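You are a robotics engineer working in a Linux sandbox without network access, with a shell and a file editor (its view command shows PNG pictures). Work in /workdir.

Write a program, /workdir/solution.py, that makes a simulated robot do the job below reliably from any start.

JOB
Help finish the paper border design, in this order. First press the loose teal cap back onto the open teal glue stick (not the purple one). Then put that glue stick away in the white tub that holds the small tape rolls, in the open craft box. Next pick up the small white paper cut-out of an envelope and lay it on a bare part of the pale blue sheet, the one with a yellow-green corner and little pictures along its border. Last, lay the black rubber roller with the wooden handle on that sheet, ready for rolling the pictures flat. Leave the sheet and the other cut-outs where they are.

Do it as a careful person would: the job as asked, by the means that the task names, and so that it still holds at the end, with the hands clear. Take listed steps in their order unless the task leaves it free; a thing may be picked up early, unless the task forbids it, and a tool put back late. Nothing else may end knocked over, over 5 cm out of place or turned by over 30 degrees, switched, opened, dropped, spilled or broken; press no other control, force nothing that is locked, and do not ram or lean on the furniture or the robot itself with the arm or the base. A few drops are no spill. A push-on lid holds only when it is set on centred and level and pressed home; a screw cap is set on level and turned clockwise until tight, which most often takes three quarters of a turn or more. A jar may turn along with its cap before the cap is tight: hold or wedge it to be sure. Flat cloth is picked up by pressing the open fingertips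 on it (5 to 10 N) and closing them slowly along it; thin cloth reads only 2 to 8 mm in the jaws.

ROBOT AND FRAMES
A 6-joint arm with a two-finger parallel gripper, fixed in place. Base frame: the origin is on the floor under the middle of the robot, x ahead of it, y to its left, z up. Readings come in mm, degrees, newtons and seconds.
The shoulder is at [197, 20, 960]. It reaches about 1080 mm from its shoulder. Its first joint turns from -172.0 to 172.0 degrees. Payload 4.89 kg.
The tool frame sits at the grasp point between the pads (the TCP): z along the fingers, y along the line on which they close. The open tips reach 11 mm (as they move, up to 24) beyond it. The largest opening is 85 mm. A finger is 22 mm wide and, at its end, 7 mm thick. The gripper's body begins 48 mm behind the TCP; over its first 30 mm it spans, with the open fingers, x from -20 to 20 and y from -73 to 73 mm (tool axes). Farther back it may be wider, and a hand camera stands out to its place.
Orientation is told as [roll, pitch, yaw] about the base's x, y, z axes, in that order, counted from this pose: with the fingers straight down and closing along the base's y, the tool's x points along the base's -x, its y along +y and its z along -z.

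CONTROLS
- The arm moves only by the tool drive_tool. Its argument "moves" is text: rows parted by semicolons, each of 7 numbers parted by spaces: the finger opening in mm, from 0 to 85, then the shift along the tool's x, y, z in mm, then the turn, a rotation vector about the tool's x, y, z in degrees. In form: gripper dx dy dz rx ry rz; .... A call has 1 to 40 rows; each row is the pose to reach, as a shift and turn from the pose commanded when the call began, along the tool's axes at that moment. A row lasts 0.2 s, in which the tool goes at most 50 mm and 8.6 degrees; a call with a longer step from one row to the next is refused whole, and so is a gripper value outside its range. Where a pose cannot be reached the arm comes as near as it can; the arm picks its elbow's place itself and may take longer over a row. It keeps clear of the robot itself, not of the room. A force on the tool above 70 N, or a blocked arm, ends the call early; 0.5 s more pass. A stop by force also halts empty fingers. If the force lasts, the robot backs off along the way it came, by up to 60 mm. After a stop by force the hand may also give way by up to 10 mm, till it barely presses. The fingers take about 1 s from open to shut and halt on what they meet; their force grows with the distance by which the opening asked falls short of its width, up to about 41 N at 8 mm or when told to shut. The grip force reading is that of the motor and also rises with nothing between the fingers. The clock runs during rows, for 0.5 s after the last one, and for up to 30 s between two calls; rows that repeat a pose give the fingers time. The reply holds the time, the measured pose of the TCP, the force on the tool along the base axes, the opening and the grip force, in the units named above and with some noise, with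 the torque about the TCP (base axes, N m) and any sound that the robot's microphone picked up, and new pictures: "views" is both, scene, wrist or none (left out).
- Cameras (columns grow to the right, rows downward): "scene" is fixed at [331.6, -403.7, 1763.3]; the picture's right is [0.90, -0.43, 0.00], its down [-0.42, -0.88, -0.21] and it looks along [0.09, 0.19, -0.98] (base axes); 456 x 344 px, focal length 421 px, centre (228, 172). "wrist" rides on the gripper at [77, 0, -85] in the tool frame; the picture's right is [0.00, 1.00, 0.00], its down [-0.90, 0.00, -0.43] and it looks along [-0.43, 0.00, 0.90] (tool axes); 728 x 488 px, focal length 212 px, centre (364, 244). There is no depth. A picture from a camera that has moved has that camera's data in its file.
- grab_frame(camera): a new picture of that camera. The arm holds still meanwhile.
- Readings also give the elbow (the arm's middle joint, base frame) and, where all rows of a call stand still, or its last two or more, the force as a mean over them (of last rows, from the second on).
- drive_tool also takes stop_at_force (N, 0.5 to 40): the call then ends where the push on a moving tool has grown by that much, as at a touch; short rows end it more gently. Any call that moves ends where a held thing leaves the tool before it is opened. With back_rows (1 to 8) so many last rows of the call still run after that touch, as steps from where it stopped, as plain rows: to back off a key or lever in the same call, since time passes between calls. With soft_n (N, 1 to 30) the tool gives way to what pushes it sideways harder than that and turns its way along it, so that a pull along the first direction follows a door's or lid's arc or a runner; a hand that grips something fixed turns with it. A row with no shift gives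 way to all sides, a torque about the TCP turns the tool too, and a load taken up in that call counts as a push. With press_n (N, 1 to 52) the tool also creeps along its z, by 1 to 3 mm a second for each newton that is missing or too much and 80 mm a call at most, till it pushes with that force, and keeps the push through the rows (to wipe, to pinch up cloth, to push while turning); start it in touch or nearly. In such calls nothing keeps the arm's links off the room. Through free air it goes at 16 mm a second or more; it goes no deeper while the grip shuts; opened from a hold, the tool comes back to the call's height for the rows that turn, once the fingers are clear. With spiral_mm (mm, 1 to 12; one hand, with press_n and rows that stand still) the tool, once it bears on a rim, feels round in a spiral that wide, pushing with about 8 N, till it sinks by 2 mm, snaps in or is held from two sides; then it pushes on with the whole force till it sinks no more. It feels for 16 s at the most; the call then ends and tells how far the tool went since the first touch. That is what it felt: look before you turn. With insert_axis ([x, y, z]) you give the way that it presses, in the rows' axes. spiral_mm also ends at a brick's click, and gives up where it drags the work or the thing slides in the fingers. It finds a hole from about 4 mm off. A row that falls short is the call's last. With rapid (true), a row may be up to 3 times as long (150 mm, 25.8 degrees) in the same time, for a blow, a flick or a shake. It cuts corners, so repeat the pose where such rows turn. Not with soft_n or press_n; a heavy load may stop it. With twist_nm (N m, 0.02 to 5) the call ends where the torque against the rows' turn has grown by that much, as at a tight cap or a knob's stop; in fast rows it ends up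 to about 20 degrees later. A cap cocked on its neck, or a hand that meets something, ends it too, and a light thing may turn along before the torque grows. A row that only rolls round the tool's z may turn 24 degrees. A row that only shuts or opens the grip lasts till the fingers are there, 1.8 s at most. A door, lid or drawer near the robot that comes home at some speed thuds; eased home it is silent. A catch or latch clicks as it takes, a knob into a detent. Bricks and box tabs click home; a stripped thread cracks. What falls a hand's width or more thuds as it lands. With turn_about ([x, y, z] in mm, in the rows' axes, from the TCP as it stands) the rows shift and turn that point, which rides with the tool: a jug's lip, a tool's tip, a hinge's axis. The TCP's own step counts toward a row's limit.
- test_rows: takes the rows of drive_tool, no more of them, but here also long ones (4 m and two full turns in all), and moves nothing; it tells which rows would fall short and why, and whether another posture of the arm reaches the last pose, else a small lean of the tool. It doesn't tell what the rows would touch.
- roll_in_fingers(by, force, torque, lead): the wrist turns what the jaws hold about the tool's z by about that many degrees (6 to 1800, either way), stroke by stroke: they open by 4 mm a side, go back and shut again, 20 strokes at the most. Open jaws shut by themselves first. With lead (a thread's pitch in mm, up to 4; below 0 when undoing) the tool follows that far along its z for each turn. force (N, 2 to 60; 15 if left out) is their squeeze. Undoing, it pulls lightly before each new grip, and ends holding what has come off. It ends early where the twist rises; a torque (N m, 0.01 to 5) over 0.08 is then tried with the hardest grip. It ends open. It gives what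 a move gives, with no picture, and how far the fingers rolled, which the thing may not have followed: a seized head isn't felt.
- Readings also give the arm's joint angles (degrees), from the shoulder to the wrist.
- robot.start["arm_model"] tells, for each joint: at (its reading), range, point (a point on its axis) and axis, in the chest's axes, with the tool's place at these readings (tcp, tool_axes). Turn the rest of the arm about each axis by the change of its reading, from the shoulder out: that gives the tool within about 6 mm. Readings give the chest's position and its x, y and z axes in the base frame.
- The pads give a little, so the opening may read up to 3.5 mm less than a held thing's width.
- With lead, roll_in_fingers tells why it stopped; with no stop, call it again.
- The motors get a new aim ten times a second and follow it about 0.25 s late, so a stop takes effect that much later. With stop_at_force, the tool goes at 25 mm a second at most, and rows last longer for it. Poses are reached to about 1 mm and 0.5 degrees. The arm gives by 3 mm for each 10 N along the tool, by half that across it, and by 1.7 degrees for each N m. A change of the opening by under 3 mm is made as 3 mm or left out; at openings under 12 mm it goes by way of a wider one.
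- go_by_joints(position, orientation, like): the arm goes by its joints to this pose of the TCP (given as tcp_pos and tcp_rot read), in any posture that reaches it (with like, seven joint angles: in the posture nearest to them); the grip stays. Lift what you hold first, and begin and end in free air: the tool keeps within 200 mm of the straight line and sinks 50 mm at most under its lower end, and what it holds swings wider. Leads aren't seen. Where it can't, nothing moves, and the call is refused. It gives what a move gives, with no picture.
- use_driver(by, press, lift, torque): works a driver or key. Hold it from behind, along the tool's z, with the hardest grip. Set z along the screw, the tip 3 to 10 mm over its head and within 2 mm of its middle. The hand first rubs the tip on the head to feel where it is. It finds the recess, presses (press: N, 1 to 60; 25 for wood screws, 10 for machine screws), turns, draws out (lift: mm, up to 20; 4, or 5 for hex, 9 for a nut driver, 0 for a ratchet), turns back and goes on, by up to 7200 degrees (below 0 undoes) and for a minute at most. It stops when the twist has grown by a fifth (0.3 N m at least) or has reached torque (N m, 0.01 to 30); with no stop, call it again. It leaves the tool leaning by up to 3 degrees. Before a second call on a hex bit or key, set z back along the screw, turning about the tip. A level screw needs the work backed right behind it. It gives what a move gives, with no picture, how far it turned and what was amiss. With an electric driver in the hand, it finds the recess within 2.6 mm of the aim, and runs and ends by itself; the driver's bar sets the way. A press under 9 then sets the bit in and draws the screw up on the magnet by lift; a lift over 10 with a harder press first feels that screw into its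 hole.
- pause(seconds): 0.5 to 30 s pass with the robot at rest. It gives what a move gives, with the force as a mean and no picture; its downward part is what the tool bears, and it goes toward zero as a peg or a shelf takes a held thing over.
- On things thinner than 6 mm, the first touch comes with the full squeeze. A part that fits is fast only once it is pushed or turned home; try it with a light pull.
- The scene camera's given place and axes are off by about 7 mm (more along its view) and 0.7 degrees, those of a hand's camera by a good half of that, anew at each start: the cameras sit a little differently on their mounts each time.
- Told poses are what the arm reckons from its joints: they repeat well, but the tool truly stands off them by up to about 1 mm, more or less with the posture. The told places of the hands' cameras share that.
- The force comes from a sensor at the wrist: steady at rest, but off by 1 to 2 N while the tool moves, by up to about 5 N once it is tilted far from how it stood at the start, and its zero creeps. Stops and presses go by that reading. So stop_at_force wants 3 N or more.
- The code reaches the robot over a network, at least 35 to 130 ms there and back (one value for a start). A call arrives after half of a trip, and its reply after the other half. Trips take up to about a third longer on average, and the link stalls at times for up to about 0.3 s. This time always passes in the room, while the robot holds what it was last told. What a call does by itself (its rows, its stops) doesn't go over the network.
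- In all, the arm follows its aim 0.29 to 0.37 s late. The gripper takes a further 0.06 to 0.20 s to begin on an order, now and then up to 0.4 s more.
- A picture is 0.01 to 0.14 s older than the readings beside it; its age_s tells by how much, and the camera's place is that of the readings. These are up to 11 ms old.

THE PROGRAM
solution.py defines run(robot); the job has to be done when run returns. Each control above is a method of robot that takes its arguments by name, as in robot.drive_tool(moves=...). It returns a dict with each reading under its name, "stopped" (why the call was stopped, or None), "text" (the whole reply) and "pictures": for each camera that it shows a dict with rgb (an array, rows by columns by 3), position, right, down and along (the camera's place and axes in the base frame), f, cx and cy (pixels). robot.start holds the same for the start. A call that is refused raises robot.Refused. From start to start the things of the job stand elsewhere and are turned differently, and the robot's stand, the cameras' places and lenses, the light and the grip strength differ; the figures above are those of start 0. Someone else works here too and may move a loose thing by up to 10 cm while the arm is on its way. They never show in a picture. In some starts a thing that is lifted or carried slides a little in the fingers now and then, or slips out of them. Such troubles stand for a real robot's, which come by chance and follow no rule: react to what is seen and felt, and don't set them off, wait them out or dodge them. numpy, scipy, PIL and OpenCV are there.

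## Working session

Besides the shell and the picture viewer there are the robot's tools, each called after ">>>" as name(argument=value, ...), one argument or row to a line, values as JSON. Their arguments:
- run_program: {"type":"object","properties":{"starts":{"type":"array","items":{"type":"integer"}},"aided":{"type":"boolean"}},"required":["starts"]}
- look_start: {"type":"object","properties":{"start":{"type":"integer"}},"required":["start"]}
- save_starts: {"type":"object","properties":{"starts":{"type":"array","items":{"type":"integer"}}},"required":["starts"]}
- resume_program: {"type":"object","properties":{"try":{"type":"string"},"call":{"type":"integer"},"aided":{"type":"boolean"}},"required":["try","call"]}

Start 0 reads:
clock: 0.0
tcp_pos: [263.9, -473.6, 1102.9]
tcp_rot: [0.0, 0.0, 0.0]
force: [0.0, 0.0, 0.0]
ft_torque: [0.0, 0.0, 0.0]
opening: 85.2
finger_force: 0.0
joint angles: [-81.8, 1.1, 0.0, 94.8, 95.8, 90.0, -81.8]
elbow: [68.2, -7.0, 1385.1]
chest position: [0.2, 0.1, 960.0]
chest axes: [[1.0, 0.0, 0.0], [0.0, 1.0, 0.0], [0.0, 0.0, 1.0]]
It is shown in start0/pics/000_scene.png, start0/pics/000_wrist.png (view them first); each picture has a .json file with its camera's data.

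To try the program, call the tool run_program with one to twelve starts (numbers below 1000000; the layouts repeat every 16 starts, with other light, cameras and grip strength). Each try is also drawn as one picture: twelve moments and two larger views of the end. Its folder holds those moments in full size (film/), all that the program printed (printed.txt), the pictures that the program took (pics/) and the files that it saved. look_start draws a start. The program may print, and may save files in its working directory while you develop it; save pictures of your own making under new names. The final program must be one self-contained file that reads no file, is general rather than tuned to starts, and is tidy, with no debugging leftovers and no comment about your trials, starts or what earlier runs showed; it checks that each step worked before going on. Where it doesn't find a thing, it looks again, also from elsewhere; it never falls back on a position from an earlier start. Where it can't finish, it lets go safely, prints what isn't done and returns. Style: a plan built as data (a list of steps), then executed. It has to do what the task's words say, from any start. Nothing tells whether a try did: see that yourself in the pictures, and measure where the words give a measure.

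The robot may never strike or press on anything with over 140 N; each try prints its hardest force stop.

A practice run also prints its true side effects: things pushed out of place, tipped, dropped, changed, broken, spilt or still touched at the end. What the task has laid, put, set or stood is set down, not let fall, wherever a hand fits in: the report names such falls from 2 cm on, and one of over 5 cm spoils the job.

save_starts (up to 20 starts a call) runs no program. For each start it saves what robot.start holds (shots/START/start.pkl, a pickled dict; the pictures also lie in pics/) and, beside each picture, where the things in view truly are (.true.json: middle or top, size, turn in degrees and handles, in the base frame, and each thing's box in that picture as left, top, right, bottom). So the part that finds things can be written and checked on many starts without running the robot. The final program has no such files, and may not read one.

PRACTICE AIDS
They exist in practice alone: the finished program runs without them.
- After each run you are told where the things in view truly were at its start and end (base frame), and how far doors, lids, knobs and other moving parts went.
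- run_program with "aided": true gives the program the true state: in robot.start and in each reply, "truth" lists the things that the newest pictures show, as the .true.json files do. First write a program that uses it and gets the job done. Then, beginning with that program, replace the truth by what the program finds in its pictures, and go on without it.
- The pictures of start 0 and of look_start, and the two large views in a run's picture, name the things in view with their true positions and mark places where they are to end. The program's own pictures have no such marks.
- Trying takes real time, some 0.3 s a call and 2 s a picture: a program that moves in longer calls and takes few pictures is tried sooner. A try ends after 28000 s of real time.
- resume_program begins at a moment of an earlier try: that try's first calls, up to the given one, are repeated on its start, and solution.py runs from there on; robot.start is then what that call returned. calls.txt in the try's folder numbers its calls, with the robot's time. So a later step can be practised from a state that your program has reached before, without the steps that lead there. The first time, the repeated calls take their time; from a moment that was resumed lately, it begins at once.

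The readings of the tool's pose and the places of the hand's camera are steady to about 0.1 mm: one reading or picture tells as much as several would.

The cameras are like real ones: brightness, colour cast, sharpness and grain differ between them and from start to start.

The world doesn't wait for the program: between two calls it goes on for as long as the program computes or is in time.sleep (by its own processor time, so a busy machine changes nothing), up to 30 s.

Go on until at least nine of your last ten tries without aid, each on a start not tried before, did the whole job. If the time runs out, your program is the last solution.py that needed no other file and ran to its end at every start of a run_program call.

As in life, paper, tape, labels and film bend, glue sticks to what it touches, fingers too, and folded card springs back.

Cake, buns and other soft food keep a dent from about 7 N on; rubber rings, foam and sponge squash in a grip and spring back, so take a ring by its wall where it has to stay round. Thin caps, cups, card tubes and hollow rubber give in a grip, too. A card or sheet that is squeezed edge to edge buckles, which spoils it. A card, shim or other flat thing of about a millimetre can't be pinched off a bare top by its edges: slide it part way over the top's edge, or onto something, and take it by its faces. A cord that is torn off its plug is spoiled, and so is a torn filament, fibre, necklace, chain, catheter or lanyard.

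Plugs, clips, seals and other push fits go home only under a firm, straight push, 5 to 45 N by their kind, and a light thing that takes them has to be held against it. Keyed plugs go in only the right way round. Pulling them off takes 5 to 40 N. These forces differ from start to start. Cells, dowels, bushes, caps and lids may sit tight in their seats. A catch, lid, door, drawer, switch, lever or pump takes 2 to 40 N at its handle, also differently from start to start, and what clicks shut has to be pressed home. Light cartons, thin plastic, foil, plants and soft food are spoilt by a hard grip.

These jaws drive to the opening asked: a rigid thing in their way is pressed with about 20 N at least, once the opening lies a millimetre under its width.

```bash
cd /workdir; ls -laR . | head -50; cat start0/pics/*.json; nproc; python3 -c "import cv2, scipy, numpy; print(cv2.__version__, scipy.__version__, numpy.__version__)"; pip list 2>/dev/null
```

```text
.:
total 16
drwxr-xr-x  4 agent agent 4096 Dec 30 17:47 .
drwxr-xr-x 22 root  root  4096 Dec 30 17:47 ..
drwxr-xr-x  2 agent agent 4096 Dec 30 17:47 pics
drwxr-xr-x  3 agent agent 4096 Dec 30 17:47 start0

./pics:
total 8
drwxr-xr-x 2 agent agent 4096 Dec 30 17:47 .
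drwxr-xr-x 4 agent agent 4096 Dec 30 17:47 ..

./start0:
total 12
drwxr-xr-x 3 agent agent 4096 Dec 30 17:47 .
drwxr-xr-x 4 agent agent 4096 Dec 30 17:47 ..
drwxr-xr-x 2 agent agent 4096 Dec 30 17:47 pics

./start0/pics:
total 848
drwxr-xr-x 2 agent agent   4096 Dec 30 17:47 .
drwxr-xr-x 3 agent agent   4096 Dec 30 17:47 ..
-rw-r--r-- 1 agent agent    194 Jan  1  1970 000_scene.json
-rw-r--r-- 1 agent agent 278475 Jan  1  1970 000_scene.png
-rw-r--r-- 1 agent agent    192 Jan  1  1970 000_wrist.json
-rw-r--r-- 1 agent agent 570848 Jan  1  1970 000_wrist.png
{"position": [331.6, -403.7, 1763.3], "right": [0.9006, -0.4347, 0.0], "down": [-0.4249, -0.8803, -0.211], "along": [0.0917, 0.19, -0.9775], "f": 421.1, "cx": 228.0, "cy": 172.0, "age_s": 0.114}{"position": [188.8, -473.5, 1186.0], "right": [-0.0007, 1.0, -0.0], "down": [0.9017, 0.0005, 0.4323], "along": [0.4323, 0.0003, -0.9017], "f": 212.4, "cx": 364.0, "cy": 244.0, "age_s": 0.048}2
4.12.0 1.16.1 2.3.5
```

View /workdir/start0/pics/000_scene.png

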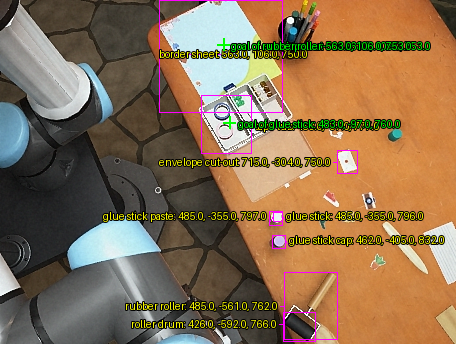

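View /workdir/start0/pics/000_wrist.png

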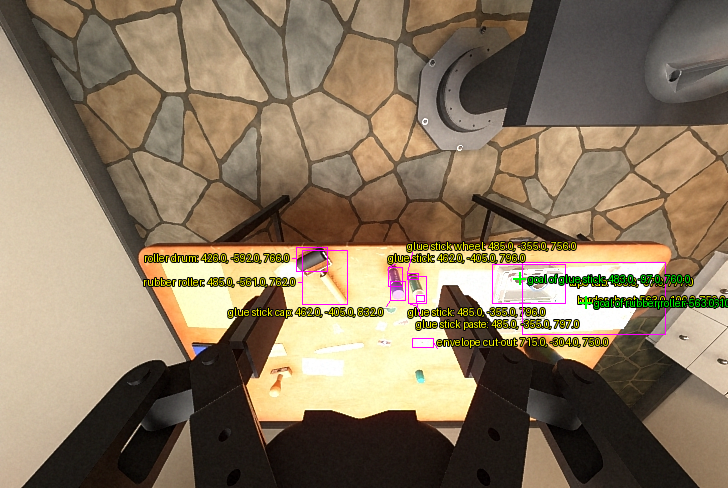

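>>> save_starts(
  starts=[0,1,2,3,4,5,6,7,8,9,10,11,12,13,14,15],
)

```text
shots/0: start.pkl, pics/000_scene.true.json, pics/000_wrist.true.json
shots/1: start.pkl, pics/000_scene.true.json, pics/000_wrist.true.json
shots/2: start.pkl, pics/000_scene.true.json, pics/000_wrist.true.json
shots/3: start.pkl, pics/000_scene.true.json, pics/000_wrist.true.json
shots/4: start.pkl, pics/000_scene.true.json, pics/000_wrist.true.json
shots/5: start.pkl, pics/000_scene.true.json, pics/000_wrist.true.json
shots/6: start.pkl, pics/000_scene.true.json, pics/000_wrist.true.json
shots/7: start.pkl, pics/000_scene.true.json, pics/000_wrist.true.json
shots/8: start.pkl, pics/000_scene.true.json, pics/000_wrist.true.json
shots/9: start.pkl, pics/000_scene.true.json, pics/000_wrist.true.json
shots/10: start.pkl, pics/000_scene.true.json, pics/000_wrist.true.json
shots/11: start.pkl, pics/000_scene.true.json, pics/000_wrist.true.json
shots/12: start.pkl, pics/000_scene.true.json, pics/000_wrist.true.json
shots/13: start.pkl, pics/000_scene.true.json, pics/000_wrist.true.json
shots/14: start.pkl, pics/000_scene.true.json, pics/000_wrist.true.json
shots/15: start.pkl, pics/000_scene.true.json, pics/000_wrist.true.json
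```

```bash
cd /workdir; ls -R shots | head -40; cat shots/0/pics/*true.json; free -g
```

```text
shots:
0
1
10
11
12
13
14
15
2
3
4
5
6
7
8
9

shots/0:
pics
start.pkl

shots/0/pics:
000_scene.json
000_scene.png
000_scene.true.json
000_wrist.json
000_wrist.png
000_wrist.true.json

shots/1:
pics
start.pkl

shots/1/pics:
000_scene.json
000_scene.png
000_scene.true.json
000_wrist.json
000_wrist.png
{"time_s": 0.0, "things": [{"name": "glue stick", "centre": [485.0, -355.0, 796.0], "size": [25.0, 25.0, 68.0], "yaw": -90.0, "tilt": 0, "foot_top_z": [762.0, 830.0], "box": [269, 211, 282, 225]}, {"name": "tape tub", "centre": [483.0, -97.0, 777.0], "size": [123.0, 73.0, 46.0], "yaw": -86.0, "tilt": 0, "foot_top_z": [754.0, 800.0], "box": [201, 95, 251, 153]}, {"name": "envelope cut-out", "centre": [715.0, -304.0, 750.0], "corners": [[735.0, -281.0, 750.0], [702.0, -277.0, 750.0], [695.0, -328.0, 751.0], [728.0, -333.0, 751.0]], "top_z": 751.0, "own_corners": [[702.0, -277.0, 750.0], [695.0, -328.0, 751.0], [728.0, -333.0, 751.0], [735.0, -281.0, 750.0]], "lies_open": 1.0, "box": [337, 150, 357, 173]}, {"name": "border sheet", "centre": [563.0, 106.0, 750.0], "corners": [[680.0, -26.0, 750.0], [662.0, 252.0, 750.0], [446.0, 238.0, 750.0], [464.0, -41.0, 750.0]], "top_z": 750.0, "own_corners": [[446.0, 238.0, 750.0], [464.0, -41.0, 750.0], [680.0, -26.0, 750.0], [662.0, 252.0, 750.0]], "lies_open": 1.0, "box": [159, 0, 282, 112]}, {"name": "rubber roller", "centre": [485.0, -561.0, 762.0], "size": [146.0, 72.0, 23.0], "yaw": -152.0, "tilt": 1, "foot_top_z": [750.0, 775.0], "box": [284, 272, 337, 339]}, {"name": "glue stick cap", "centre": [462.0, -405.0, 832.0], "size": [26.0, 26.0, 28.0], "yaw": -90.0, "tilt": 0, "foot_top_z": [818.0, 846.0], "box": [272, 235, 285, 248]}, {"name":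 "glue stick", "centre": [462.0, -405.0, 796.0], "size": [25.0, 25.0, 68.0], "yaw": -90.0, "tilt": 0, "foot_top_z": [762.0, 830.0]}, {"name": "roller drum", "centre": [426.0, -592.0, 766.0], "moves": "turns", "axis": [0.46, -0.89, 0.0], "pivot": [426.0, -592.0, 766.0], "now": 2.9, "shut_open": [0.0, 360.0], "box": [283, 312, 315, 341]}, {"name": "glue stick paste", "centre": [485.0, -355.0, 797.0], "moves": "slides", "axis": [0.0, 0.0, 1.0], "now": -0.0, "shut_open": [0.0, 48.0], "box": [273, 212, 282, 221]}, {"name": "glue stick wheel", "centre": [485.0, -355.0, 756.0], "handles": [[485.0, -355.0, 756.0]], "moves": "turns", "axis": [0.0, 0.0, 1.0], "pivot": [485.0, -355.0, 750.0], "now": -0.0, "shut_open": [0.0, 2880.0]}]}{"time_s": 0.0, "things": [{"name": "glue stick", "centre": [485.0, -355.0, 796.0], "size": [25.0, 25.0, 68.0], "yaw": -90.0, "tilt": 0, "foot_top_z": [762.0, 830.0], "box": [408, 276, 426, 303]}, {"name": "tape tub", "centre": [483.0, -97.0, 777.0], "size": [123.0, 73.0, 46.0], "yaw": -86.0, "tilt": 0, "foot_top_z": [754.0, 800.0], "box": [492, 264, 565, 303]}, {"name": "envelope cut-out", "centre": [715.0, -304.0, 750.0], "corners": [[735.0, -281.0, 750.0], [702.0, -277.0, 750.0], [695.0, -328.0, 751.0], [728.0, -333.0, 751.0]], "top_z": 751.0, "own_corners": [[702.0, -277.0, 750.0], [695.0, -328.0, 751.0], [728.0, -333.0, 751.0], [735.0, -281.0, 750.0]], "lies_open": 1.0, "box": [412, 338, 433, 347]}, {"name": "border sheet", "centre": [563.0, 106.0, 750.0], "corners": [[680.0, -26.0, 750.0], [662.0, 252.0, 750.0], [446.0, 238.0, 750.0], [464.0, -41.0, 750.0]], "top_z": 750.0, "own_corners": [[446.0, 238.0, 750.0], [464.0, -41.0, 750.0], [680.0, -26.0, 750.0], [662.0, 252.0, 750.0]], "lies_open": 1.0, "box": [522, 262, 665, 334]}, {"name": "rubber roller",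 "centre": [485.0, -561.0, 762.0], "size": [146.0, 72.0, 23.0], "yaw": -152.0, "tilt": 1, "foot_top_z": [750.0, 775.0], "box": [302, 250, 347, 304]}, {"name": "glue stick cap", "centre": [462.0, -405.0, 832.0], "size": [26.0, 26.0, 28.0], "yaw": -90.0, "tilt": 0, "foot_top_z": [818.0, 846.0], "box": [390, 281, 405, 300]}, {"name": "glue stick", "centre": [462.0, -405.0, 796.0], "size": [25.0, 25.0, 68.0], "yaw": -90.0, "tilt": 0, "foot_top_z": [762.0, 830.0], "box": [388, 267, 402, 286]}, {"name": "roller drum", "centre": [426.0, -592.0, 766.0], "moves": "turns", "axis": [0.46, -0.89, 0.0], "pivot": [426.0, -592.0, 766.0], "now": 2.9, "shut_open": [0.0, 360.0], "box": [296, 247, 327, 271]}, {"name": "glue stick paste", "centre": [485.0, -355.0, 797.0], "moves": "slides", "axis": [0.0, 0.0, 1.0], "now": -0.0, "shut_open": [0.0, 48.0], "box": [416, 295, 424, 301]}, {"name": "glue stick wheel", "centre": [485.0, -355.0, 756.0], "handles": [[485.0, -355.0, 756.0]], "moves": "turns", "axis": [0.0, 0.0, 1.0], "pivot": [485.0, -355.0, 750.0], "now": -0.0, "shut_open": [0.0, 2880.0], "box": [407, 273, 418, 279]}]}               total        used        free      shared  buff/cache   available
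Mem:               3           0           3           0           0           3
Swap:              0           0           0
```

```bash
cd /workdir; cat > dump.py <<'E'
import pickle, json, numpy as np
s=pickle.load(open('shots/0/start.pkl','rb'))
for k,v in s.items():
    if k=='pictures':
        for c,p in v.items(): print(c,{a:(b.shape if a=='rgb' else b) for a,b in p.items()})
    else: print(k,repr(v))
for i in range(16):
    s=pickle.load(open(f'shots/{i}/start.pkl','rb'))
    print('---',i,s['tcp_pos'],s['tcp_rot'],s.get('chest position'), s['pictures']['scene']['position'],s['pictures']['scene']['f'],s['pictures']['scene']['rgb'].shape,s['pictures']['wrist']['f'],s['pictures']['wrist']['rgb'].shape)
    seen=set()
    for c in ('scene','wrist'):
      for t in json.load(open(f'shots/{i}/pics/000_{c}.true.json'))['things']:
        k=(t['name'],tuple(t['centre']))
        if k in seen: continue
        seen.add(k)
        if t['name'] in('glue stick wheel',): continue
        print('   ',c[0],t['name'],t['centre'],t.get('size'),t.get('yaw'),t.get('tilt'),t.get('foot_top_z'),t.get('own_corners',''))
E
python3 dump.py
```

```text
stopped None
text 'clock: 0.0\ntcp_pos: [263.9, -473.6, 1102.9]\ntcp_rot: [0.0, 0.0, 0.0]\nforce: [0.0, 0.0, 0.0]\nft_torque: [0.0, 0.0, 0.0]\nopening: 85.2\nfinger_force: 0.0\njoint angles: [-81.8, 1.1, 0.0, 94.8, 95.8, 90.0, -81.8]\nelbow: [68.2, -7.0, 1385.1]\nchest position: [0.2, 0.1, 960.0]\nchest axes: [[1.0, 0.0, 0.0], [0.0, 1.0, 0.0], [0.0, 0.0, 1.0]]'
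clock 0.0
tcp_pos [263.9, -473.6, 1102.9]
tcp_rot [0.0, 0.0, 0.0]
force [0.0, 0.0, 0.0]
ft_torque [0.0, 0.0, 0.0]
opening 85.2
finger_force 0.0
joint angles [-81.8, 1.1, 0.0, 94.8, 95.8, 90.0, -81.8]
elbow [68.2, -7.0, 1385.1]
chest position [0.2, 0.1, 960.0]
chest axes [[1.0, 0.0, 0.0], [0.0, 1.0, 0.0], [0.0, 0.0, 1.0]]
scene {'position': array([ 331.6, -403.7, 1763.3]), 'right': array([ 0.9006, -0.4347,  0.    ]), 'down': array([-0.4249, -0.8803, -0.211 ]), 'along': array([ 0.0917,  0.19  , -0.9775]), 'f': 421.1, 'cx': 228.0, 'cy': 172.0, 'age_s': 0.114, 'rgb': (344, 456, 3)}
wrist {'position': array([ 188.8, -473.5, 1186. ]), 'right': array([-7.e-04,  1.e+00, -0.e+00]), 'down': array([9.017e-01, 5.000e-04, 4.323e-01]), 'along': array([ 4.323e-01,  3.000e-04, -9.017e-01]), 'f': 212.4, 'cx': 364.0, 'cy': 244.0, 'age_s': 0.048, 'rgb': (488, 728, 3)}
arm_model {'at': [-81.8, 1.07, 0.0, 94.8, 95.84, 89.97, -81.85], 'range': [[-170.0, 170.0], [-95.0, 112.0], [0.0, 0.0], [2.0, 164.0], [-66.0, 273.0], [-170.0, 170.0], [-175.0, 175.0]], 'point': [[60.0, 0.0, 0.0], [196.6, 19.7, 0.0], [196.6, 19.7, 0.0], [68.1, -6.9, 424.9], [123.7, -392.8, 384.8], [249.4, -374.7, 384.8], [263.7, -473.6, 284.8]], 'axis': [[0.0, 0.0, 1.0], [0.9898, 0.1426, 0.0], [0.0, 0.0, 0.0], [0.9898, 0.1426, 0.0], [-0.9898, -0.1426, 0.0], [-0.1426, 0.9898, 0.0005], [0.0004, 0.0006, -1.0]], 'slides': [False, False, False, False, False, False, False], 'tcp': [263.8, -473.5, 142.7], 'tool_axes': [[-1.0, -0.0009, -0.0004], [-0.0009, 1.0, 0.0006], [0.0004, 0.0006, -1.0]]}
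--- 0 [263.9, -473.6, 1102.9] [0.0, 0.0, 0.0] [0.2, 0.1, 960.0] [ 331.6 -403.7 1763.3] 421.1 (344, 456, 3) 212.4 (488, 728, 3)
    s glue stick [485.0, -355.0, 796.0] [25.0, 25.0, 68.0] -90.0 0 [762.0, 830.0] 
    s tape tub [483.0, -97.0, 777.0] [123.0, 73.0, 46.0] -86.0 0 [754.0, 800.0] 
    s envelope cut-out [715.0, -304.0, 750.0] None None None None [[702.0, -277.0, 750.0], [695.0, -328.0, 751.0], [728.0, -333.0, 751.0], [735.0, -281.0, 750.0]]
    s border sheet [563.0, 106.0, 750.0] None None None None [[446.0, 238.0, 750.0], [464.0, -41.0, 750.0], [680.0, -26.0, 750.0], [662.0, 252.0, 750.0]]
    s rubber roller [485.0, -561.0, 762.0] [146.0, 72.0, 23.0] -152.0 1 [750.0, 775.0] 
    s glue stick cap [462.0, -405.0, 832.0] [26.0, 26.0, 28.0] -90.0 0 [818.0, 846.0] 
    s glue stick [462.0, -405.0, 796.0] [25.0, 25.0, 68.0] -90.0 0 [762.0, 830.0] 
    s roller drum [426.0, -592.0, 766.0] None None None None 
    s glue stick paste [485.0, -355.0, 797.0] None None None None 
--- 1 [344.6, -341.1, 1081.3] [0.0, -0.1, 0.0] [-0.0, -0.0, 959.9] [ 701.6 -465.3 1762.9] 336.4 (344, 456, 3) 212.4 (488, 728, 3)
    s glue stick [435.0, -405.0, 796.0] [25.0, 25.0, 68.0] -90.0 0 [762.0, 830.0] 
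    s tape tub [433.0, -147.0, 777.0] [123.0, 73.0, 46.0] -86.0 0 [754.0, 800.0] 
    s envelope cut-out [665.0, -354.0, 750.0] None None None None [[652.0, -327.0, 750.0], [645.0, -378.0, 751.0], [678.0, -383.0, 751.0], [685.0, -331.0, 750.0]]
    s border sheet [513.0, 56.0, 750.0] None None None None [[396.0, 188.0, 750.0], [414.0, -91.0, 750.0], [630.0, -76.0, 750.0], [612.0, 202.0, 750.0]]
    s rubber roller [423.0, -564.0, 762.0] [146.0, 72.0, 23.0] 111.0 1 [750.0, 775.0] 
    s glue stick cap [412.0, -455.0, 832.0] [26.0, 26.0, 28.0] -90.0 0 [818.0, 846.0] 
    s glue stick paste [435.0, -405.0, 797.0] None None None None 
    s glue stick [412.0, -455.0, 796.0] [25.0, 25.0, 68.0] -90.0 0 [762.0, 830.0] 
    s box lid [498.0, -278.0, 769.0] None None None None 
    s roller drum [399.0, -502.0, 766.0] None None None None 
    s paper tape roll [425.0, -157.0, 765.0] [42.0, 40.0, 15.0] -90.0 0 [757.0, 772.0] 
    s eraser [512.0, -165.0, 763.0] [58.0, 22.0, 12.0] -82.0 0 [757.0, 769.0] 
    s cap cut-out [541.0, -456.0, 750.0] None None None None [[532.0, -439.0, 750.0], [534.0, -479.0, 751.0], [554.0, -452.0, 750.0], [548.0, -441.0, 750.0]]
    s button tub [501.0, -143.0, 777.0] [123.0, 56.0, 46.0] -86.0 0 [754.0, 800.0] 
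    s compartment box [488.0, -143.0, 770.0] [130.0, 190.0, 40.0] -86.0 0 [750.0, 790.0] 
    s paper tape roll [441.0, -109.0, 765.0] [42.0, 40.0, 15.0] -90.0 0 [757.0, 772.0] 
--- 2 [504.0, -237.7, 1022.2] [-0.2, -0.1, 0.0] [0.1, 0.0, 960.1] [ 919.9 -393.9 1814. ] 418.0 (344, 456, 3) 212.4 (488, 728, 3)
    s glue stick [535.0, -455.0, 796.0] [25.0, 25.0, 68.0] -90.0 0 [762.0, 830.0] 
    s tape tub [533.0, -197.0, 777.0] [123.0, 73.0, 46.0] -86.0 0 [754.0, 800.0] 
    s envelope cut-out [765.0, -404.0, 750.0] None None None None [[752.0, -377.0, 750.0], [745.0, -428.0, 751.0], [778.0, -433.0, 751.0], [785.0, -381.0, 750.0]]
    s border sheet [613.0, 6.0, 750.0] None None None None [[496.0, 138.0, 750.0], [514.0, -141.0, 750.0], [730.0, -126.0, 750.0], [712.0, 152.0, 750.0]]
    s rubber roller [660.0, -792.0, 762.0] [146.0, 72.0, 23.0] 130.0 1 [750.0, 775.0] 
    s paper tape roll [525.0, -207.0, 765.0] [42.0, 40.0, 15.0] -90.0 0 [757.0, 772.0] 
    s paper tape roll [541.0, -159.0, 765.0] [42.0, 40.0, 15.0] -90.0 0 [757.0, 772.0] 
    s button tub [601.0, -193.0, 777.0] [123.0, 56.0, 46.0] -86.0 0 [754.0, 800.0] 
    s compartment box [588.0, -193.0, 770.0] [130.0, 190.0, 40.0] -86.0 0 [750.0, 790.0] 
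    s eraser [612.0, -215.0, 763.0] [58.0, 22.0, 12.0] -82.0 0 [757.0, 769.0] 
    s box latch [583.0, -114.0, 779.0] None None None None 
    s button [581.0, -143.0, 765.0] [15.0, 15.0, 3.0] 160.0 0 [764.0, 767.0] 
    s button [589.0, -157.0, 762.0] [15.0, 15.0, 3.0] -150.0 0 [761.0, 764.0] 
    s box lid [598.0, -328.0, 769.0] None None None None 
    s button [596.0, -142.0, 762.0] [15.0, 15.0, 3.0] -100.0 0 [761.0, 764.0] 
    s binder clip jaw [638.0, -173.0, 760.0] None None None None 
--- 3 [284.7, -466.2, 1017.4] [0.0, 0.0, 0.0] [0.0, -0.0, 960.0] [ 537.7  -28.2 1769.7] 332.6 (344, 456, 3) 212.4 (488, 728, 3)
    s glue stick [535.0, -355.0, 796.0] [25.0, 25.0, 68.0] -90.0 0 [762.0, 830.0] 
    s tape tub [533.0, -97.0, 777.0] [123.0, 73.0, 46.0] -86.0 0 [754.0, 800.0] 
    s envelope cut-out [765.0, -304.0, 750.0] None None None None [[752.0, -277.0, 750.0], [745.0, -328.0, 751.0], [778.0, -333.0, 751.0], [785.0, -281.0, 750.0]]
    s border sheet [613.0, 106.0, 750.0] None None None None [[496.0, 238.0, 750.0], [514.0, -41.0, 750.0], [730.0, -26.0, 750.0], [712.0, 252.0, 750.0]]
    s rubber roller [557.0, -576.0, 762.0] [146.0, 72.0, 23.0] -141.0 1 [750.0, 775.0] 
    s glue stick cap [512.0, -405.0, 832.0] [26.0, 26.0, 28.0] -90.0 0 [818.0, 846.0] 
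    s glue stick [512.0, -405.0, 796.0] [25.0, 25.0, 68.0] -90.0 0 [762.0, 830.0] 
    s glue stick paste [535.0, -355.0, 797.0] None None None None 
    s roller drum [505.0, -618.0, 766.0] None None None None 
    s cap cut-out [641.0, -406.0, 750.0] None None None None [[632.0, -389.0, 750.0], [634.0, -429.0, 751.0], [654.0, -402.0, 750.0], [648.0, -391.0, 750.0]]
--- 4 [506.8, -265.0, 1053.3] [0.0, 0.0, 0.1] [-0.0, -0.1, 959.9] [ 837.6 -467.5 2188.1] 472.6 (344, 456, 3) 212.4 (488, 728, 3)
    s glue stick [535.0, -405.0, 796.0] [25.0, 25.0, 68.0] -90.0 0 [762.0, 830.0] 
    s tape tub [533.0, -147.0, 777.0] [123.0, 73.0, 46.0] -86.0 0 [754.0, 800.0] 
    s envelope cut-out [765.0, -354.0, 750.0] None None None None [[752.0, -327.0, 750.0], [745.0, -378.0, 751.0], [778.0, -383.0, 751.0], [785.0, -331.0, 750.0]]
    s border sheet [613.0, 56.0, 750.0] None None None None [[496.0, 188.0, 750.0], [514.0, -91.0, 750.0], [730.0, -76.0, 750.0], [712.0, 202.0, 750.0]]
    s rubber roller [624.0, -743.0, 762.0] [146.0, 72.0, 23.0] 124.0 1 [750.0, 775.0] 
    s glue stick cap [512.0, -455.0, 832.0] [26.0, 26.0, 28.0] -90.0 0 [818.0, 846.0] 
    s glue stick paste [535.0, -405.0, 797.0] None None None None 
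    s box lid [598.0, -278.0, 769.0] None None None None 
    s paper tape roll [525.0, -157.0, 765.0] [42.0, 40.0, 15.0] -90.0 0 [757.0, 772.0] 
    s glue stick [512.0, -455.0, 796.0] [25.0, 25.0, 68.0] -90.0 0 [762.0, 830.0] 
    s button tub [601.0, -143.0, 777.0] [123.0, 56.0, 46.0] -86.0 0 [754.0, 800.0] 
    s eraser [612.0, -165.0, 763.0] [58.0, 22.0, 12.0] -82.0 0 [757.0, 769.0] 
    s compartment box [588.0, -143.0, 770.0] [130.0, 190.0, 40.0] -86.0 0 [750.0, 790.0] 
    s paper tape roll [541.0, -109.0, 765.0] [42.0, 40.0, 15.0] -90.0 0 [757.0, 772.0] 
    s button [589.0, -107.0, 762.0] [15.0, 15.0, 3.0] -150.0 0 [761.0, 764.0] 
--- 5 [418.2, -114.2, 1055.6] [0.0, 0.0, -0.2] [-0.1, 0.1, 960.1] [ 623.3 -436.  1841.7] 445.7 (344, 456, 3) 212.4 (488, 728, 3)
    s glue stick [435.0, -355.0, 796.0] [25.0, 25.0, 68.0] -90.0 0 [762.0, 830.0] 
    s tape tub [433.0, -97.0, 777.0] [123.0, 73.0, 46.0] -86.0 0 [754.0, 800.0] 
    s envelope cut-out [665.0, -304.0, 750.0] None None None None [[652.0, -277.0, 750.0], [645.0, -328.0, 751.0], [678.0, -333.0, 751.0], [685.0, -281.0, 750.0]]
    s border sheet [513.0, 106.0, 750.0] None None None None [[396.0, 238.0, 750.0], [414.0, -41.0, 750.0], [630.0, -26.0, 750.0], [612.0, 252.0, 750.0]]
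    s rubber roller [423.0, -681.0, 762.0] [146.0, 72.0, 23.0] -70.0 1 [750.0, 775.0] 
    s paper tape roll [425.0, -107.0, 765.0] [42.0, 40.0, 15.0] -90.0 0 [757.0, 772.0] 
    s paper tape roll [441.0, -59.0, 765.0] [42.0, 40.0, 15.0] -90.0 0 [757.0, 772.0] 
    s button tub [501.0, -93.0, 777.0] [123.0, 56.0, 46.0] -86.0 0 [754.0, 800.0] 
    s box latch [483.0, -14.0, 779.0] None None None None 
    s compartment box [488.0, -93.0, 770.0] [130.0, 190.0, 40.0] -86.0 0 [750.0, 790.0] 
    s eraser [512.0, -115.0, 763.0] [58.0, 22.0, 12.0] -82.0 0 [757.0, 769.0] 
    s button [489.0, -57.0, 762.0] [15.0, 15.0, 3.0] -150.0 0 [761.0, 764.0] 
    s button [496.0, -42.0, 762.0] [15.0, 15.0, 3.0] -100.0 0 [761.0, 764.0] 
    s box lid [498.0, -228.0, 769.0] None None None None 
    s binder clip jaw [538.0, -73.0, 760.0] None None None None 
    s binder clip jaw [537.0, -55.0, 760.0] None None None None 
--- 6 [555.1, -77.1, 1103.4] [0.0, 0.0, 0.1] [-0.2, -0.0, 960.1] [ 386.  -500.1 1754. ] 452.2 (344, 456, 3) 212.4 (488, 728, 3)
    s glue stick [535.0, -405.0, 796.0] [25.0, 25.0, 68.0] -90.0 0 [762.0, 830.0] 
    s tape tub [533.0, -147.0, 777.0] [123.0, 73.0, 46.0] -86.0 0 [754.0, 800.0] 
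    s envelope cut-out [765.0, -354.0, 750.0] None None None None [[752.0, -327.0, 750.0], [745.0, -378.0, 751.0], [778.0, -383.0, 751.0], [785.0, -331.0, 750.0]]
    s border sheet [613.0, 56.0, 750.0] None None None None [[496.0, 188.0, 750.0], [514.0, -91.0, 750.0], [730.0, -76.0, 750.0], [712.0, 202.0, 750.0]]
    s rubber roller [615.0, -590.0, 762.0] [146.0, 72.0, 23.0] 102.0 1 [750.0, 775.0] 
    s permanent marker cap [780.0, -26.0, 877.0] [12.0, 12.0, 34.0] -90.0 0 [860.0, 894.0] 
    s paint marker cap [764.0, -15.0, 864.0] [17.0, 17.0, 36.0] -56.0 0 [846.0, 882.0] 
    s box latch [583.0, -63.0, 779.0] None None None None 
    s ballpoint pen cap [794.0, -63.0, 876.0] [9.0, 9.0, 34.0] -53.0 8 [859.0, 894.0] 
    s whiteboard marker cap [780.0, -9.0, 871.0] [18.0, 18.0, 36.0] -152.0 0 [853.0, 889.0] 
    s highlighter cap [764.0, -35.0, 848.0] [20.0, 20.0, 36.0] 59.0 0 [830.0, 866.0] 
    s gel pen cap [808.0, -53.0, 882.0] [10.0, 10.0, 34.0] -8.0 8 [865.0, 900.0] 
    s button [581.0, -93.0, 765.0] [15.0, 15.0, 3.0] 160.0 0 [764.0, 767.0] 
    s paper tape roll [541.0, -109.0, 765.0] [42.0, 40.0, 15.0] -90.0 0 [757.0, 772.0] 
    s felt pen cap [819.0, -16.0, 894.0] [11.0, 11.0, 34.0] 89.0 8 [877.0, 912.0] 
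    s felt pen cap [808.0, 1.0, 886.0] [11.0, 11.0, 34.0] 139.0 8 [869.0, 904.0] 
--- 7 [567.3, 78.1, 1091.8] [0.0, 0.0, 0.0] [0.2, -0.1, 960.0] [ 275.2 -236.5 1766.4] 396.0 (344, 456, 3) 212.4 (488, 728, 3)
    s glue stick [485.0, -405.0, 796.0] [25.0, 25.0, 68.0] -90.0 0 [762.0, 830.0] 
    s tape tub [483.0, -147.0, 777.0] [123.0, 73.0, 46.0] -86.0 0 [754.0, 800.0] 
    s envelope cut-out [715.0, -354.0, 750.0] None None None None [[702.0, -327.0, 750.0], [695.0, -378.0, 751.0], [728.0, -383.0, 751.0], [735.0, -331.0, 750.0]]
    s border sheet [563.0, 56.0, 750.0] None None None None [[446.0, 188.0, 750.0], [464.0, -91.0, 750.0], [680.0, -76.0, 750.0], [662.0, 202.0, 750.0]]
    s rubber roller [539.0, -632.0, 762.0] [146.0, 72.0, 23.0] -124.0 1 [750.0, 775.0] 
    s paint marker cap [714.0, -15.0, 864.0] [17.0, 17.0, 36.0] -56.0 0 [846.0, 882.0] 
    s whiteboard marker cap [730.0, -9.0, 871.0] [18.0, 18.0, 36.0] -152.0 0 [853.0, 889.0] 
    s permanent marker cap [730.0, -27.0, 877.0] [12.0, 12.0, 34.0] -90.0 0 [860.0, 894.0] 
    s felt pen cap [758.0, 1.0, 886.0] [11.0, 11.0, 34.0] 139.0 8 [869.0, 904.0] 
    s felt pen cap [769.0, -17.0, 894.0] [11.0, 11.0, 34.0] 89.0 8 [877.0, 912.0] 
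    s highlighter cap [714.0, -35.0, 848.0] [20.0, 20.0, 36.0] 59.0 0 [830.0, 866.0] 
    s felt pen cap [769.0, -35.0, 888.0] [11.0, 11.0, 34.0] 39.0 8 [870.0, 906.0] 
    s gel pen cap [758.0, -53.0, 882.0] [10.0, 10.0, 34.0] -8.0 8 [865.0, 900.0] 
    s pencil [726.0, -61.0, 840.0] [8.0, 7.0, 172.0] -100.0 8 [754.0, 925.0] 
    s paint marker [714.0, -15.0, 815.0] [16.0, 16.0, 122.0] -56.0 0 [754.0, 876.0] 
    s whiteboard marker [730.0, -9.0, 818.0] [16.0, 16.0, 129.0] -152.0 0 [754.0, 883.0] 
--- 8 [613.6, -147.2, 1096.2] [0.0, 0.1, 0.0] [0.1, -0.1, 960.0] [ 558.  -458.1 1850.4] 341.2 (344, 456, 3) 212.4 (488, 728, 3)
    s glue stick [485.0, -405.0, 796.0] [25.0, 25.0, 68.0] -90.0 0 [762.0, 830.0] 
    s tape tub [483.0, -147.0, 777.0] [123.0, 73.0, 46.0] -86.0 0 [754.0, 800.0] 
    s envelope cut-out [715.0, -354.0, 750.0] None None None None [[702.0, -327.0, 750.0], [695.0, -378.0, 751.0], [728.0, -383.0, 751.0], [735.0, -331.0, 750.0]]
    s border sheet [563.0, 56.0, 750.0] None None None None [[446.0, 188.0, 750.0], [464.0, -91.0, 750.0], [680.0, -76.0, 750.0], [662.0, 202.0, 750.0]]
    s rubber roller [519.0, -736.0, 762.0] [146.0, 72.0, 23.0] 162.0 1 [750.0, 775.0] 
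    s gel pen cap [758.0, -53.0, 882.0] [10.0, 10.0, 34.0] -8.0 8 [865.0, 900.0] 
    s permanent marker cap [730.0, -27.0, 877.0] [12.0, 12.0, 34.0] -90.0 0 [860.0, 894.0] 
    s felt pen cap [769.0, -35.0, 888.0] [11.0, 11.0, 34.0] 39.0 8 [870.0, 906.0] 
    s paint marker cap [714.0, -15.0, 864.0] [17.0, 17.0, 36.0] -56.0 0 [846.0, 882.0] 
    s felt pen cap [769.0, -17.0, 894.0] [11.0, 11.0, 34.0] 89.0 8 [877.0, 912.0] 
    s whiteboard marker cap [730.0, -9.0, 871.0] [18.0, 18.0, 36.0] -152.0 0 [853.0, 889.0] 
    s highlighter cap [714.0, -35.0, 848.0] [20.0, 20.0, 36.0] 59.0 0 [830.0, 866.0] 
    s felt pen cap [758.0, 1.0, 886.0] [11.0, 11.0, 34.0] 139.0 8 [869.0, 904.0] 
    s pencil [726.0, -61.0, 840.0] [8.0, 7.0, 172.0] -100.0 8 [754.0, 925.0] 
    s gel pen [752.0, -48.0, 824.0] [9.0, 9.0, 140.0] -8.0 8 [754.0, 894.0] 
    s permanent marker [730.0, -27.0, 821.0] [11.0, 11.0, 134.0] -90.0 0 [754.0, 888.0] 
--- 9 [191.2, -507.4, 1055.9] [0.1, 0.0, -0.1] [-0.0, 0.0, 960.2] [ 548.9 -303.4 1863.6] 378.2 (344, 456, 3) 212.4 (488, 728, 3)
    s glue stick [435.0, -405.0, 796.0] [25.0, 25.0, 68.0] -90.0 0 [762.0, 830.0] 
    s tape tub [433.0, -147.0, 777.0] [123.0, 73.0, 46.0] -86.0 0 [754.0, 800.0] 
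    s envelope cut-out [665.0, -354.0, 750.0] None None None None [[652.0, -327.0, 750.0], [645.0, -378.0, 751.0], [678.0, -383.0, 751.0], [685.0, -331.0, 750.0]]
    s border sheet [513.0, 56.0, 750.0] None None None None [[396.0, 188.0, 750.0], [414.0, -91.0, 750.0], [630.0, -76.0, 750.0], [612.0, 202.0, 750.0]]
    s rubber roller [507.0, -764.0, 762.0] [146.0, 72.0, 23.0] 142.0 1 [750.0, 775.0] 
    s glue stick cap [412.0, -455.0, 832.0] [26.0, 26.0, 28.0] -90.0 0 [818.0, 846.0] 
    s glue stick [412.0, -455.0, 796.0] [25.0, 25.0, 68.0] -90.0 0 [762.0, 830.0] 
    s glue stick paste [435.0, -405.0, 797.0] None None None None 
    s roller drum [455.0, -723.0, 766.0] None None None None 
--- 10 [404.3, -292.3, 1077.2] [0.0, 0.0, 0.0] [0.3, -0.0, 960.0] [ 689.9 -544.4 1845.5] 341.3 (344, 456, 3) 212.4 (488, 728, 3)
    s glue stick [485.0, -455.0, 796.0] [25.0, 25.0, 68.0] -90.0 0 [762.0, 830.0] 
    s tape tub [483.0, -197.0, 777.0] [123.0, 73.0, 46.0] -86.0 0 [754.0, 800.0] 
    s envelope cut-out [715.0, -404.0, 750.0] None None None None [[702.0, -377.0, 750.0], [695.0, -428.0, 751.0], [728.0, -433.0, 751.0], [735.0, -381.0, 750.0]]
    s border sheet [563.0, 6.0, 750.0] None None None None [[446.0, 138.0, 750.0], [464.0, -141.0, 750.0], [680.0, -126.0, 750.0], [662.0, 152.0, 750.0]]
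    s rubber roller [583.0, -805.0, 762.0] [146.0, 72.0, 23.0] -4.0 1 [750.0, 775.0] 
    s glue stick cap [462.0, -505.0, 832.0] [26.0, 26.0, 28.0] -90.0 0 [818.0, 846.0] 
    s paper tape roll [475.0, -207.0, 765.0] [42.0, 40.0, 15.0] -90.0 0 [757.0, 772.0] 
    s glue stick paste [485.0, -455.0, 797.0] None None None None 
    s box lid [548.0, -328.0, 769.0] None None None None 
    s paper tape roll [491.0, -159.0, 765.0] [42.0, 40.0, 15.0] -90.0 0 [757.0, 772.0] 
    s button tub [551.0, -193.0, 777.0] [123.0, 56.0, 46.0] -86.0 0 [754.0, 800.0] 
    s compartment box [538.0, -193.0, 770.0] [130.0, 190.0, 40.0] -86.0 0 [750.0, 790.0] 
    s glue stick [462.0, -505.0, 796.0] [25.0, 25.0, 68.0] -90.0 0 [762.0, 830.0] 
    s eraser [562.0, -215.0, 763.0] [58.0, 22.0, 12.0] -82.0 0 [757.0, 769.0] 
    s box latch [533.0, -113.0, 779.0] None None None None 
--- 11 [429.5, -341.8, 1017.2] [0.0, 0.0, 0.0] [0.1, 0.1, 960.1] [ 565.4 -681.4 1798.3] 333.6 (344, 456, 3) 212.4 (488, 728, 3)
    s glue stick [485.0, -405.0, 796.0] [25.0, 25.0, 68.0] -90.0 0 [762.0, 830.0] 
    s tape tub [483.0, -147.0, 777.0] [123.0, 73.0, 46.0] -86.0 0 [754.0, 800.0] 
    s envelope cut-out [715.0, -354.0, 750.0] None None None None [[702.0, -327.0, 750.0], [695.0, -378.0, 751.0], [728.0, -383.0, 751.0], [735.0, -331.0, 750.0]]
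    s border sheet [563.0, 56.0, 750.0] None None None None [[446.0, 188.0, 750.0], [464.0, -91.0, 750.0], [680.0, -76.0, 750.0], [662.0, 202.0, 750.0]]
    s rubber roller [624.0, -712.0, 762.0] [146.0, 72.0, 23.0] -29.0 1 [750.0, 775.0] 
    s glue stick cap [462.0, -455.0, 832.0] [26.0, 26.0, 28.0] -90.0 0 [818.0, 846.0] 
    s glue stick paste [485.0, -405.0, 797.0] None None None None 
    s glue stick [462.0, -455.0, 796.0] [25.0, 25.0, 68.0] -90.0 0 [762.0, 830.0] 
    s box lid [548.0, -278.0, 769.0] None None None None 
    s paper tape roll [475.0, -157.0, 765.0] [42.0, 40.0, 15.0] -90.0 0 [757.0, 772.0] 
    s cap cut-out [591.0, -456.0, 750.0] None None None None [[582.0, -439.0, 750.0], [584.0, -479.0, 751.0], [604.0, -452.0, 750.0], [598.0, -441.0, 750.0]]
    s eraser [562.0, -165.0, 763.0] [58.0, 22.0, 12.0] -82.0 0 [757.0, 769.0] 
    s button tub [551.0, -143.0, 777.0] [123.0, 56.0, 46.0] -86.0 0 [754.0, 800.0] 
    s compartment box [538.0, -143.0, 770.0] [130.0, 190.0, 40.0] -86.0 0 [750.0, 790.0] 
--- 12 [201.3, -522.7, 1089.2] [0.0, 0.0, 0.0] [0.0, -0.1, 960.0] [ 615.3 -288.8 1836.5] 378.8 (344, 456, 3) 212.4 (488, 728, 3)
    s glue stick [435.0, -405.0, 796.0] [25.0, 25.0, 68.0] -90.0 0 [762.0, 830.0] 
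    s tape tub [433.0, -147.0, 777.0] [123.0, 73.0, 46.0] -86.0 0 [754.0, 800.0] 
    s envelope cut-out [665.0, -354.0, 750.0] None None None None [[652.0, -327.0, 750.0], [645.0, -378.0, 751.0], [678.0, -383.0, 751.0], [685.0, -331.0, 750.0]]
    s border sheet [513.0, 56.0, 750.0] None None None None [[396.0, 188.0, 750.0], [414.0, -91.0, 750.0], [630.0, -76.0, 750.0], [612.0, 202.0, 750.0]]
    s rubber roller [447.0, -705.0, 762.0] [146.0, 72.0, 23.0] 32.0 1 [750.0, 775.0] 
    s glue stick cap [412.0, -455.0, 832.0] [26.0, 26.0, 28.0] -90.0 0 [818.0, 846.0] 
    s glue stick [412.0, -455.0, 796.0] [25.0, 25.0, 68.0] -90.0 0 [762.0, 830.0] 
    s glue stick paste [435.0, -405.0, 797.0] None None None None 
--- 13 [369.5, -234.0, 1021.8] [-0.1, 0.0, -0.1] [0.1, -0.1, 959.9] [ 769.   -79.8 1745. ] 366.0 (344, 456, 3) 212.4 (488, 728, 3)
    s glue stick [535.0, -355.0, 796.0] [25.0, 25.0, 68.0] -90.0 0 [762.0, 830.0] 
    s tape tub [533.0, -97.0, 777.0] [123.0, 73.0, 46.0] -86.0 0 [754.0, 800.0] 
    s envelope cut-out [765.0, -304.0, 750.0] None None None None [[752.0, -277.0, 750.0], [745.0, -328.0, 751.0], [778.0, -333.0, 751.0], [785.0, -281.0, 750.0]]
    s border sheet [613.0, 106.0, 750.0] None None None None [[496.0, 238.0, 750.0], [514.0, -41.0, 750.0], [730.0, -26.0, 750.0], [712.0, 252.0, 750.0]]
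    s rubber roller [583.0, -497.0, 762.0] [146.0, 72.0, 23.0] -2.0 1 [750.0, 775.0] 
    s glue stick cap [512.0, -405.0, 832.0] [26.0, 26.0, 28.0] -90.0 0 [818.0, 846.0] 
    s glue stick paste [535.0, -355.0, 797.0] None None None None 
    s glue stick [512.0, -405.0, 796.0] [25.0, 25.0, 68.0] -90.0 0 [762.0, 830.0] 
    s paper tape roll [525.0, -107.0, 765.0] [42.0, 40.0, 15.0] -90.0 0 [757.0, 772.0] 
    s box lid [598.0, -228.0, 769.0] None None None None 
    s paper tape roll [541.0, -59.0, 765.0] [42.0, 40.0, 15.0] -90.0 0 [757.0, 772.0] 
    s compartment box [588.0, -93.0, 770.0] [130.0, 190.0, 40.0] -86.0 0 [750.0, 790.0] 
    s button tub [601.0, -93.0, 777.0] [123.0, 56.0, 46.0] -86.0 0 [754.0, 800.0] 
    s eraser [612.0, -115.0, 763.0] [58.0, 22.0, 12.0] -82.0 0 [757.0, 769.0] 
--- 14 [501.4, -338.9, 1089.4] [0.0, 0.0, 0.0] [0.1, 0.1, 960.1] [ 685.6 -487.7 1865.4] 378.9 (344, 456, 3) 212.4 (488, 728, 3)
    s glue stick [435.0, -405.0, 796.0] [25.0, 25.0, 68.0] -90.0 0 [762.0, 830.0] 
    s tape tub [433.0, -147.0, 777.0] [123.0, 73.0, 46.0] -86.0 0 [754.0, 800.0] 
    s envelope cut-out [665.0, -354.0, 750.0] None None None None [[652.0, -327.0, 750.0], [645.0, -378.0, 751.0], [678.0, -383.0, 751.0], [685.0, -331.0, 750.0]]
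    s border sheet [513.0, 56.0, 750.0] None None None None [[396.0, 188.0, 750.0], [414.0, -91.0, 750.0], [630.0, -76.0, 750.0], [612.0, 202.0, 750.0]]
    s rubber roller [469.0, -796.0, 762.0] [146.0, 72.0, 23.0] 157.0 1 [750.0, 775.0] 
    s glue stick cap [412.0, -455.0, 832.0] [26.0, 26.0, 28.0] -90.0 0 [818.0, 846.0] 
    s glue stick paste [435.0, -405.0, 797.0] None None None None 
    s box lid [498.0, -278.0, 769.0] None None None None 
    s glue stick [412.0, -455.0, 796.0] [25.0, 25.0, 68.0] -90.0 0 [762.0, 830.0] 
    s shoe cut-out [585.0, -421.0, 750.0] None None None None [[570.0, -408.0, 750.0], [587.0, -445.0, 751.0], [597.0, -411.0, 750.0], [589.0, -399.0, 750.0]]
    s cap cut-out [541.0, -456.0, 750.0] None None None None [[532.0, -439.0, 750.0], [534.0, -479.0, 751.0], [554.0, -452.0, 750.0], [548.0, -441.0, 750.0]]
    s eraser [512.0, -165.0, 763.0] [58.0, 22.0, 12.0] -82.0 0 [757.0, 769.0] 
    s button tub [501.0, -143.0, 777.0] [123.0, 56.0, 46.0] -86.0 0 [754.0, 800.0] 
    s clock cut-out [599.0, -477.0, 750.0] None None None None [[588.0, -460.0, 750.0], [581.0, -481.0, 751.0], [609.0, -492.0, 751.0], [615.0, -467.0, 750.0]]
    s paper tape roll [425.0, -157.0, 765.0] [42.0, 40.0, 15.0] -90.0 0 [757.0, 772.0] 
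    s compartment box [488.0, -143.0, 770.0] [130.0, 190.0, 40.0] -86.0 0 [750.0, 790.0] 
--- 15 [606.8, -4.9, 1105.8] [0.0, 0.0, 0.0] [-0.1, 0.0, 960.1] [ 238.9 -343.2 1763.2] 407.1 (344, 456, 3) 212.4 (488, 728, 3)
    s glue stick [435.0, -405.0, 796.0] [25.0, 25.0, 68.0] -90.0 0 [762.0, 830.0] 
    s tape tub [433.0, -147.0, 777.0] [123.0, 73.0, 46.0] -86.0 0 [754.0, 800.0] 
    s envelope cut-out [665.0, -354.0, 750.0] None None None None [[652.0, -327.0, 750.0], [645.0, -378.0, 751.0], [678.0, -383.0, 751.0], [685.0, -331.0, 750.0]]
    s border sheet [513.0, 56.0, 750.0] None None None None [[396.0, 188.0, 750.0], [414.0, -91.0, 750.0], [630.0, -76.0, 750.0], [612.0, 202.0, 750.0]]
    s rubber roller [438.0, -599.0, 762.0] [146.0, 72.0, 23.0] 165.0 1 [750.0, 775.0] 
    s felt pen cap [719.0, -16.0, 894.0] [11.0, 11.0, 34.0] 89.0 8 [877.0, 912.0] 
    s permanent marker cap [680.0, -26.0, 877.0] [12.0, 12.0, 34.0] -90.0 0 [860.0, 894.0] 
    s felt pen cap [708.0, 1.0, 886.0] [11.0, 11.0, 34.0] 139.0 8 [869.0, 904.0] 
    s whiteboard marker cap [680.0, -9.0, 871.0] [18.0, 18.0, 36.0] -152.0 0 [853.0, 889.0] 
    s felt pen cap [719.0, -35.0, 888.0] [11.0, 11.0, 34.0] 39.0 8 [870.0, 906.0] 
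    s paint marker cap [664.0, -15.0, 864.0] [17.0, 17.0, 36.0] -56.0 0 [846.0, 882.0] 
    s gel pen cap [708.0, -53.0, 882.0] [10.0, 10.0, 34.0] -8.0 8 [865.0, 900.0] 
    s ballpoint pen cap [694.0, -63.0, 876.0] [9.0, 9.0, 34.0] -53.0 8 [859.0, 894.0] 
    s highlighter cap [664.0, -35.0, 848.0] [20.0, 20.0, 36.0] 59.0 0 [830.0, 866.0] 
    s pencil [676.0, -61.0, 840.0] [8.0, 7.0, 172.0] -100.0 8 [754.0, 925.0] 
    s felt pen [710.0, -19.0, 830.0] [9.0, 9.0, 152.0] 89.0 8 [754.0, 906.0] 
```

```bash
cd /workdir; mkdir -p v; cat > mont.py <<'E'
import pickle, cv2, numpy as np
for g in range(4):
    ims=[]
    for i in range(g*4,g*4+4):
        s=pickle.load(open(f'shots/{i}/start.pkl','rb'))
        im=cv2.resize(s['pictures']['scene']['rgb'][...,::-1],(912,688),interpolation=cv2.INTER_CUBIC)
        cv2.putText(im,str(i),(10,30),0,1,(0,255,255),2)
        ims.append(im)
    cv2.imwrite(f'v/scene{g}.png',np.vstack([np.hstack(ims[:2]),np.hstack(ims[2:])]))
E
python3 mont.py
```

```text
(no output)
```

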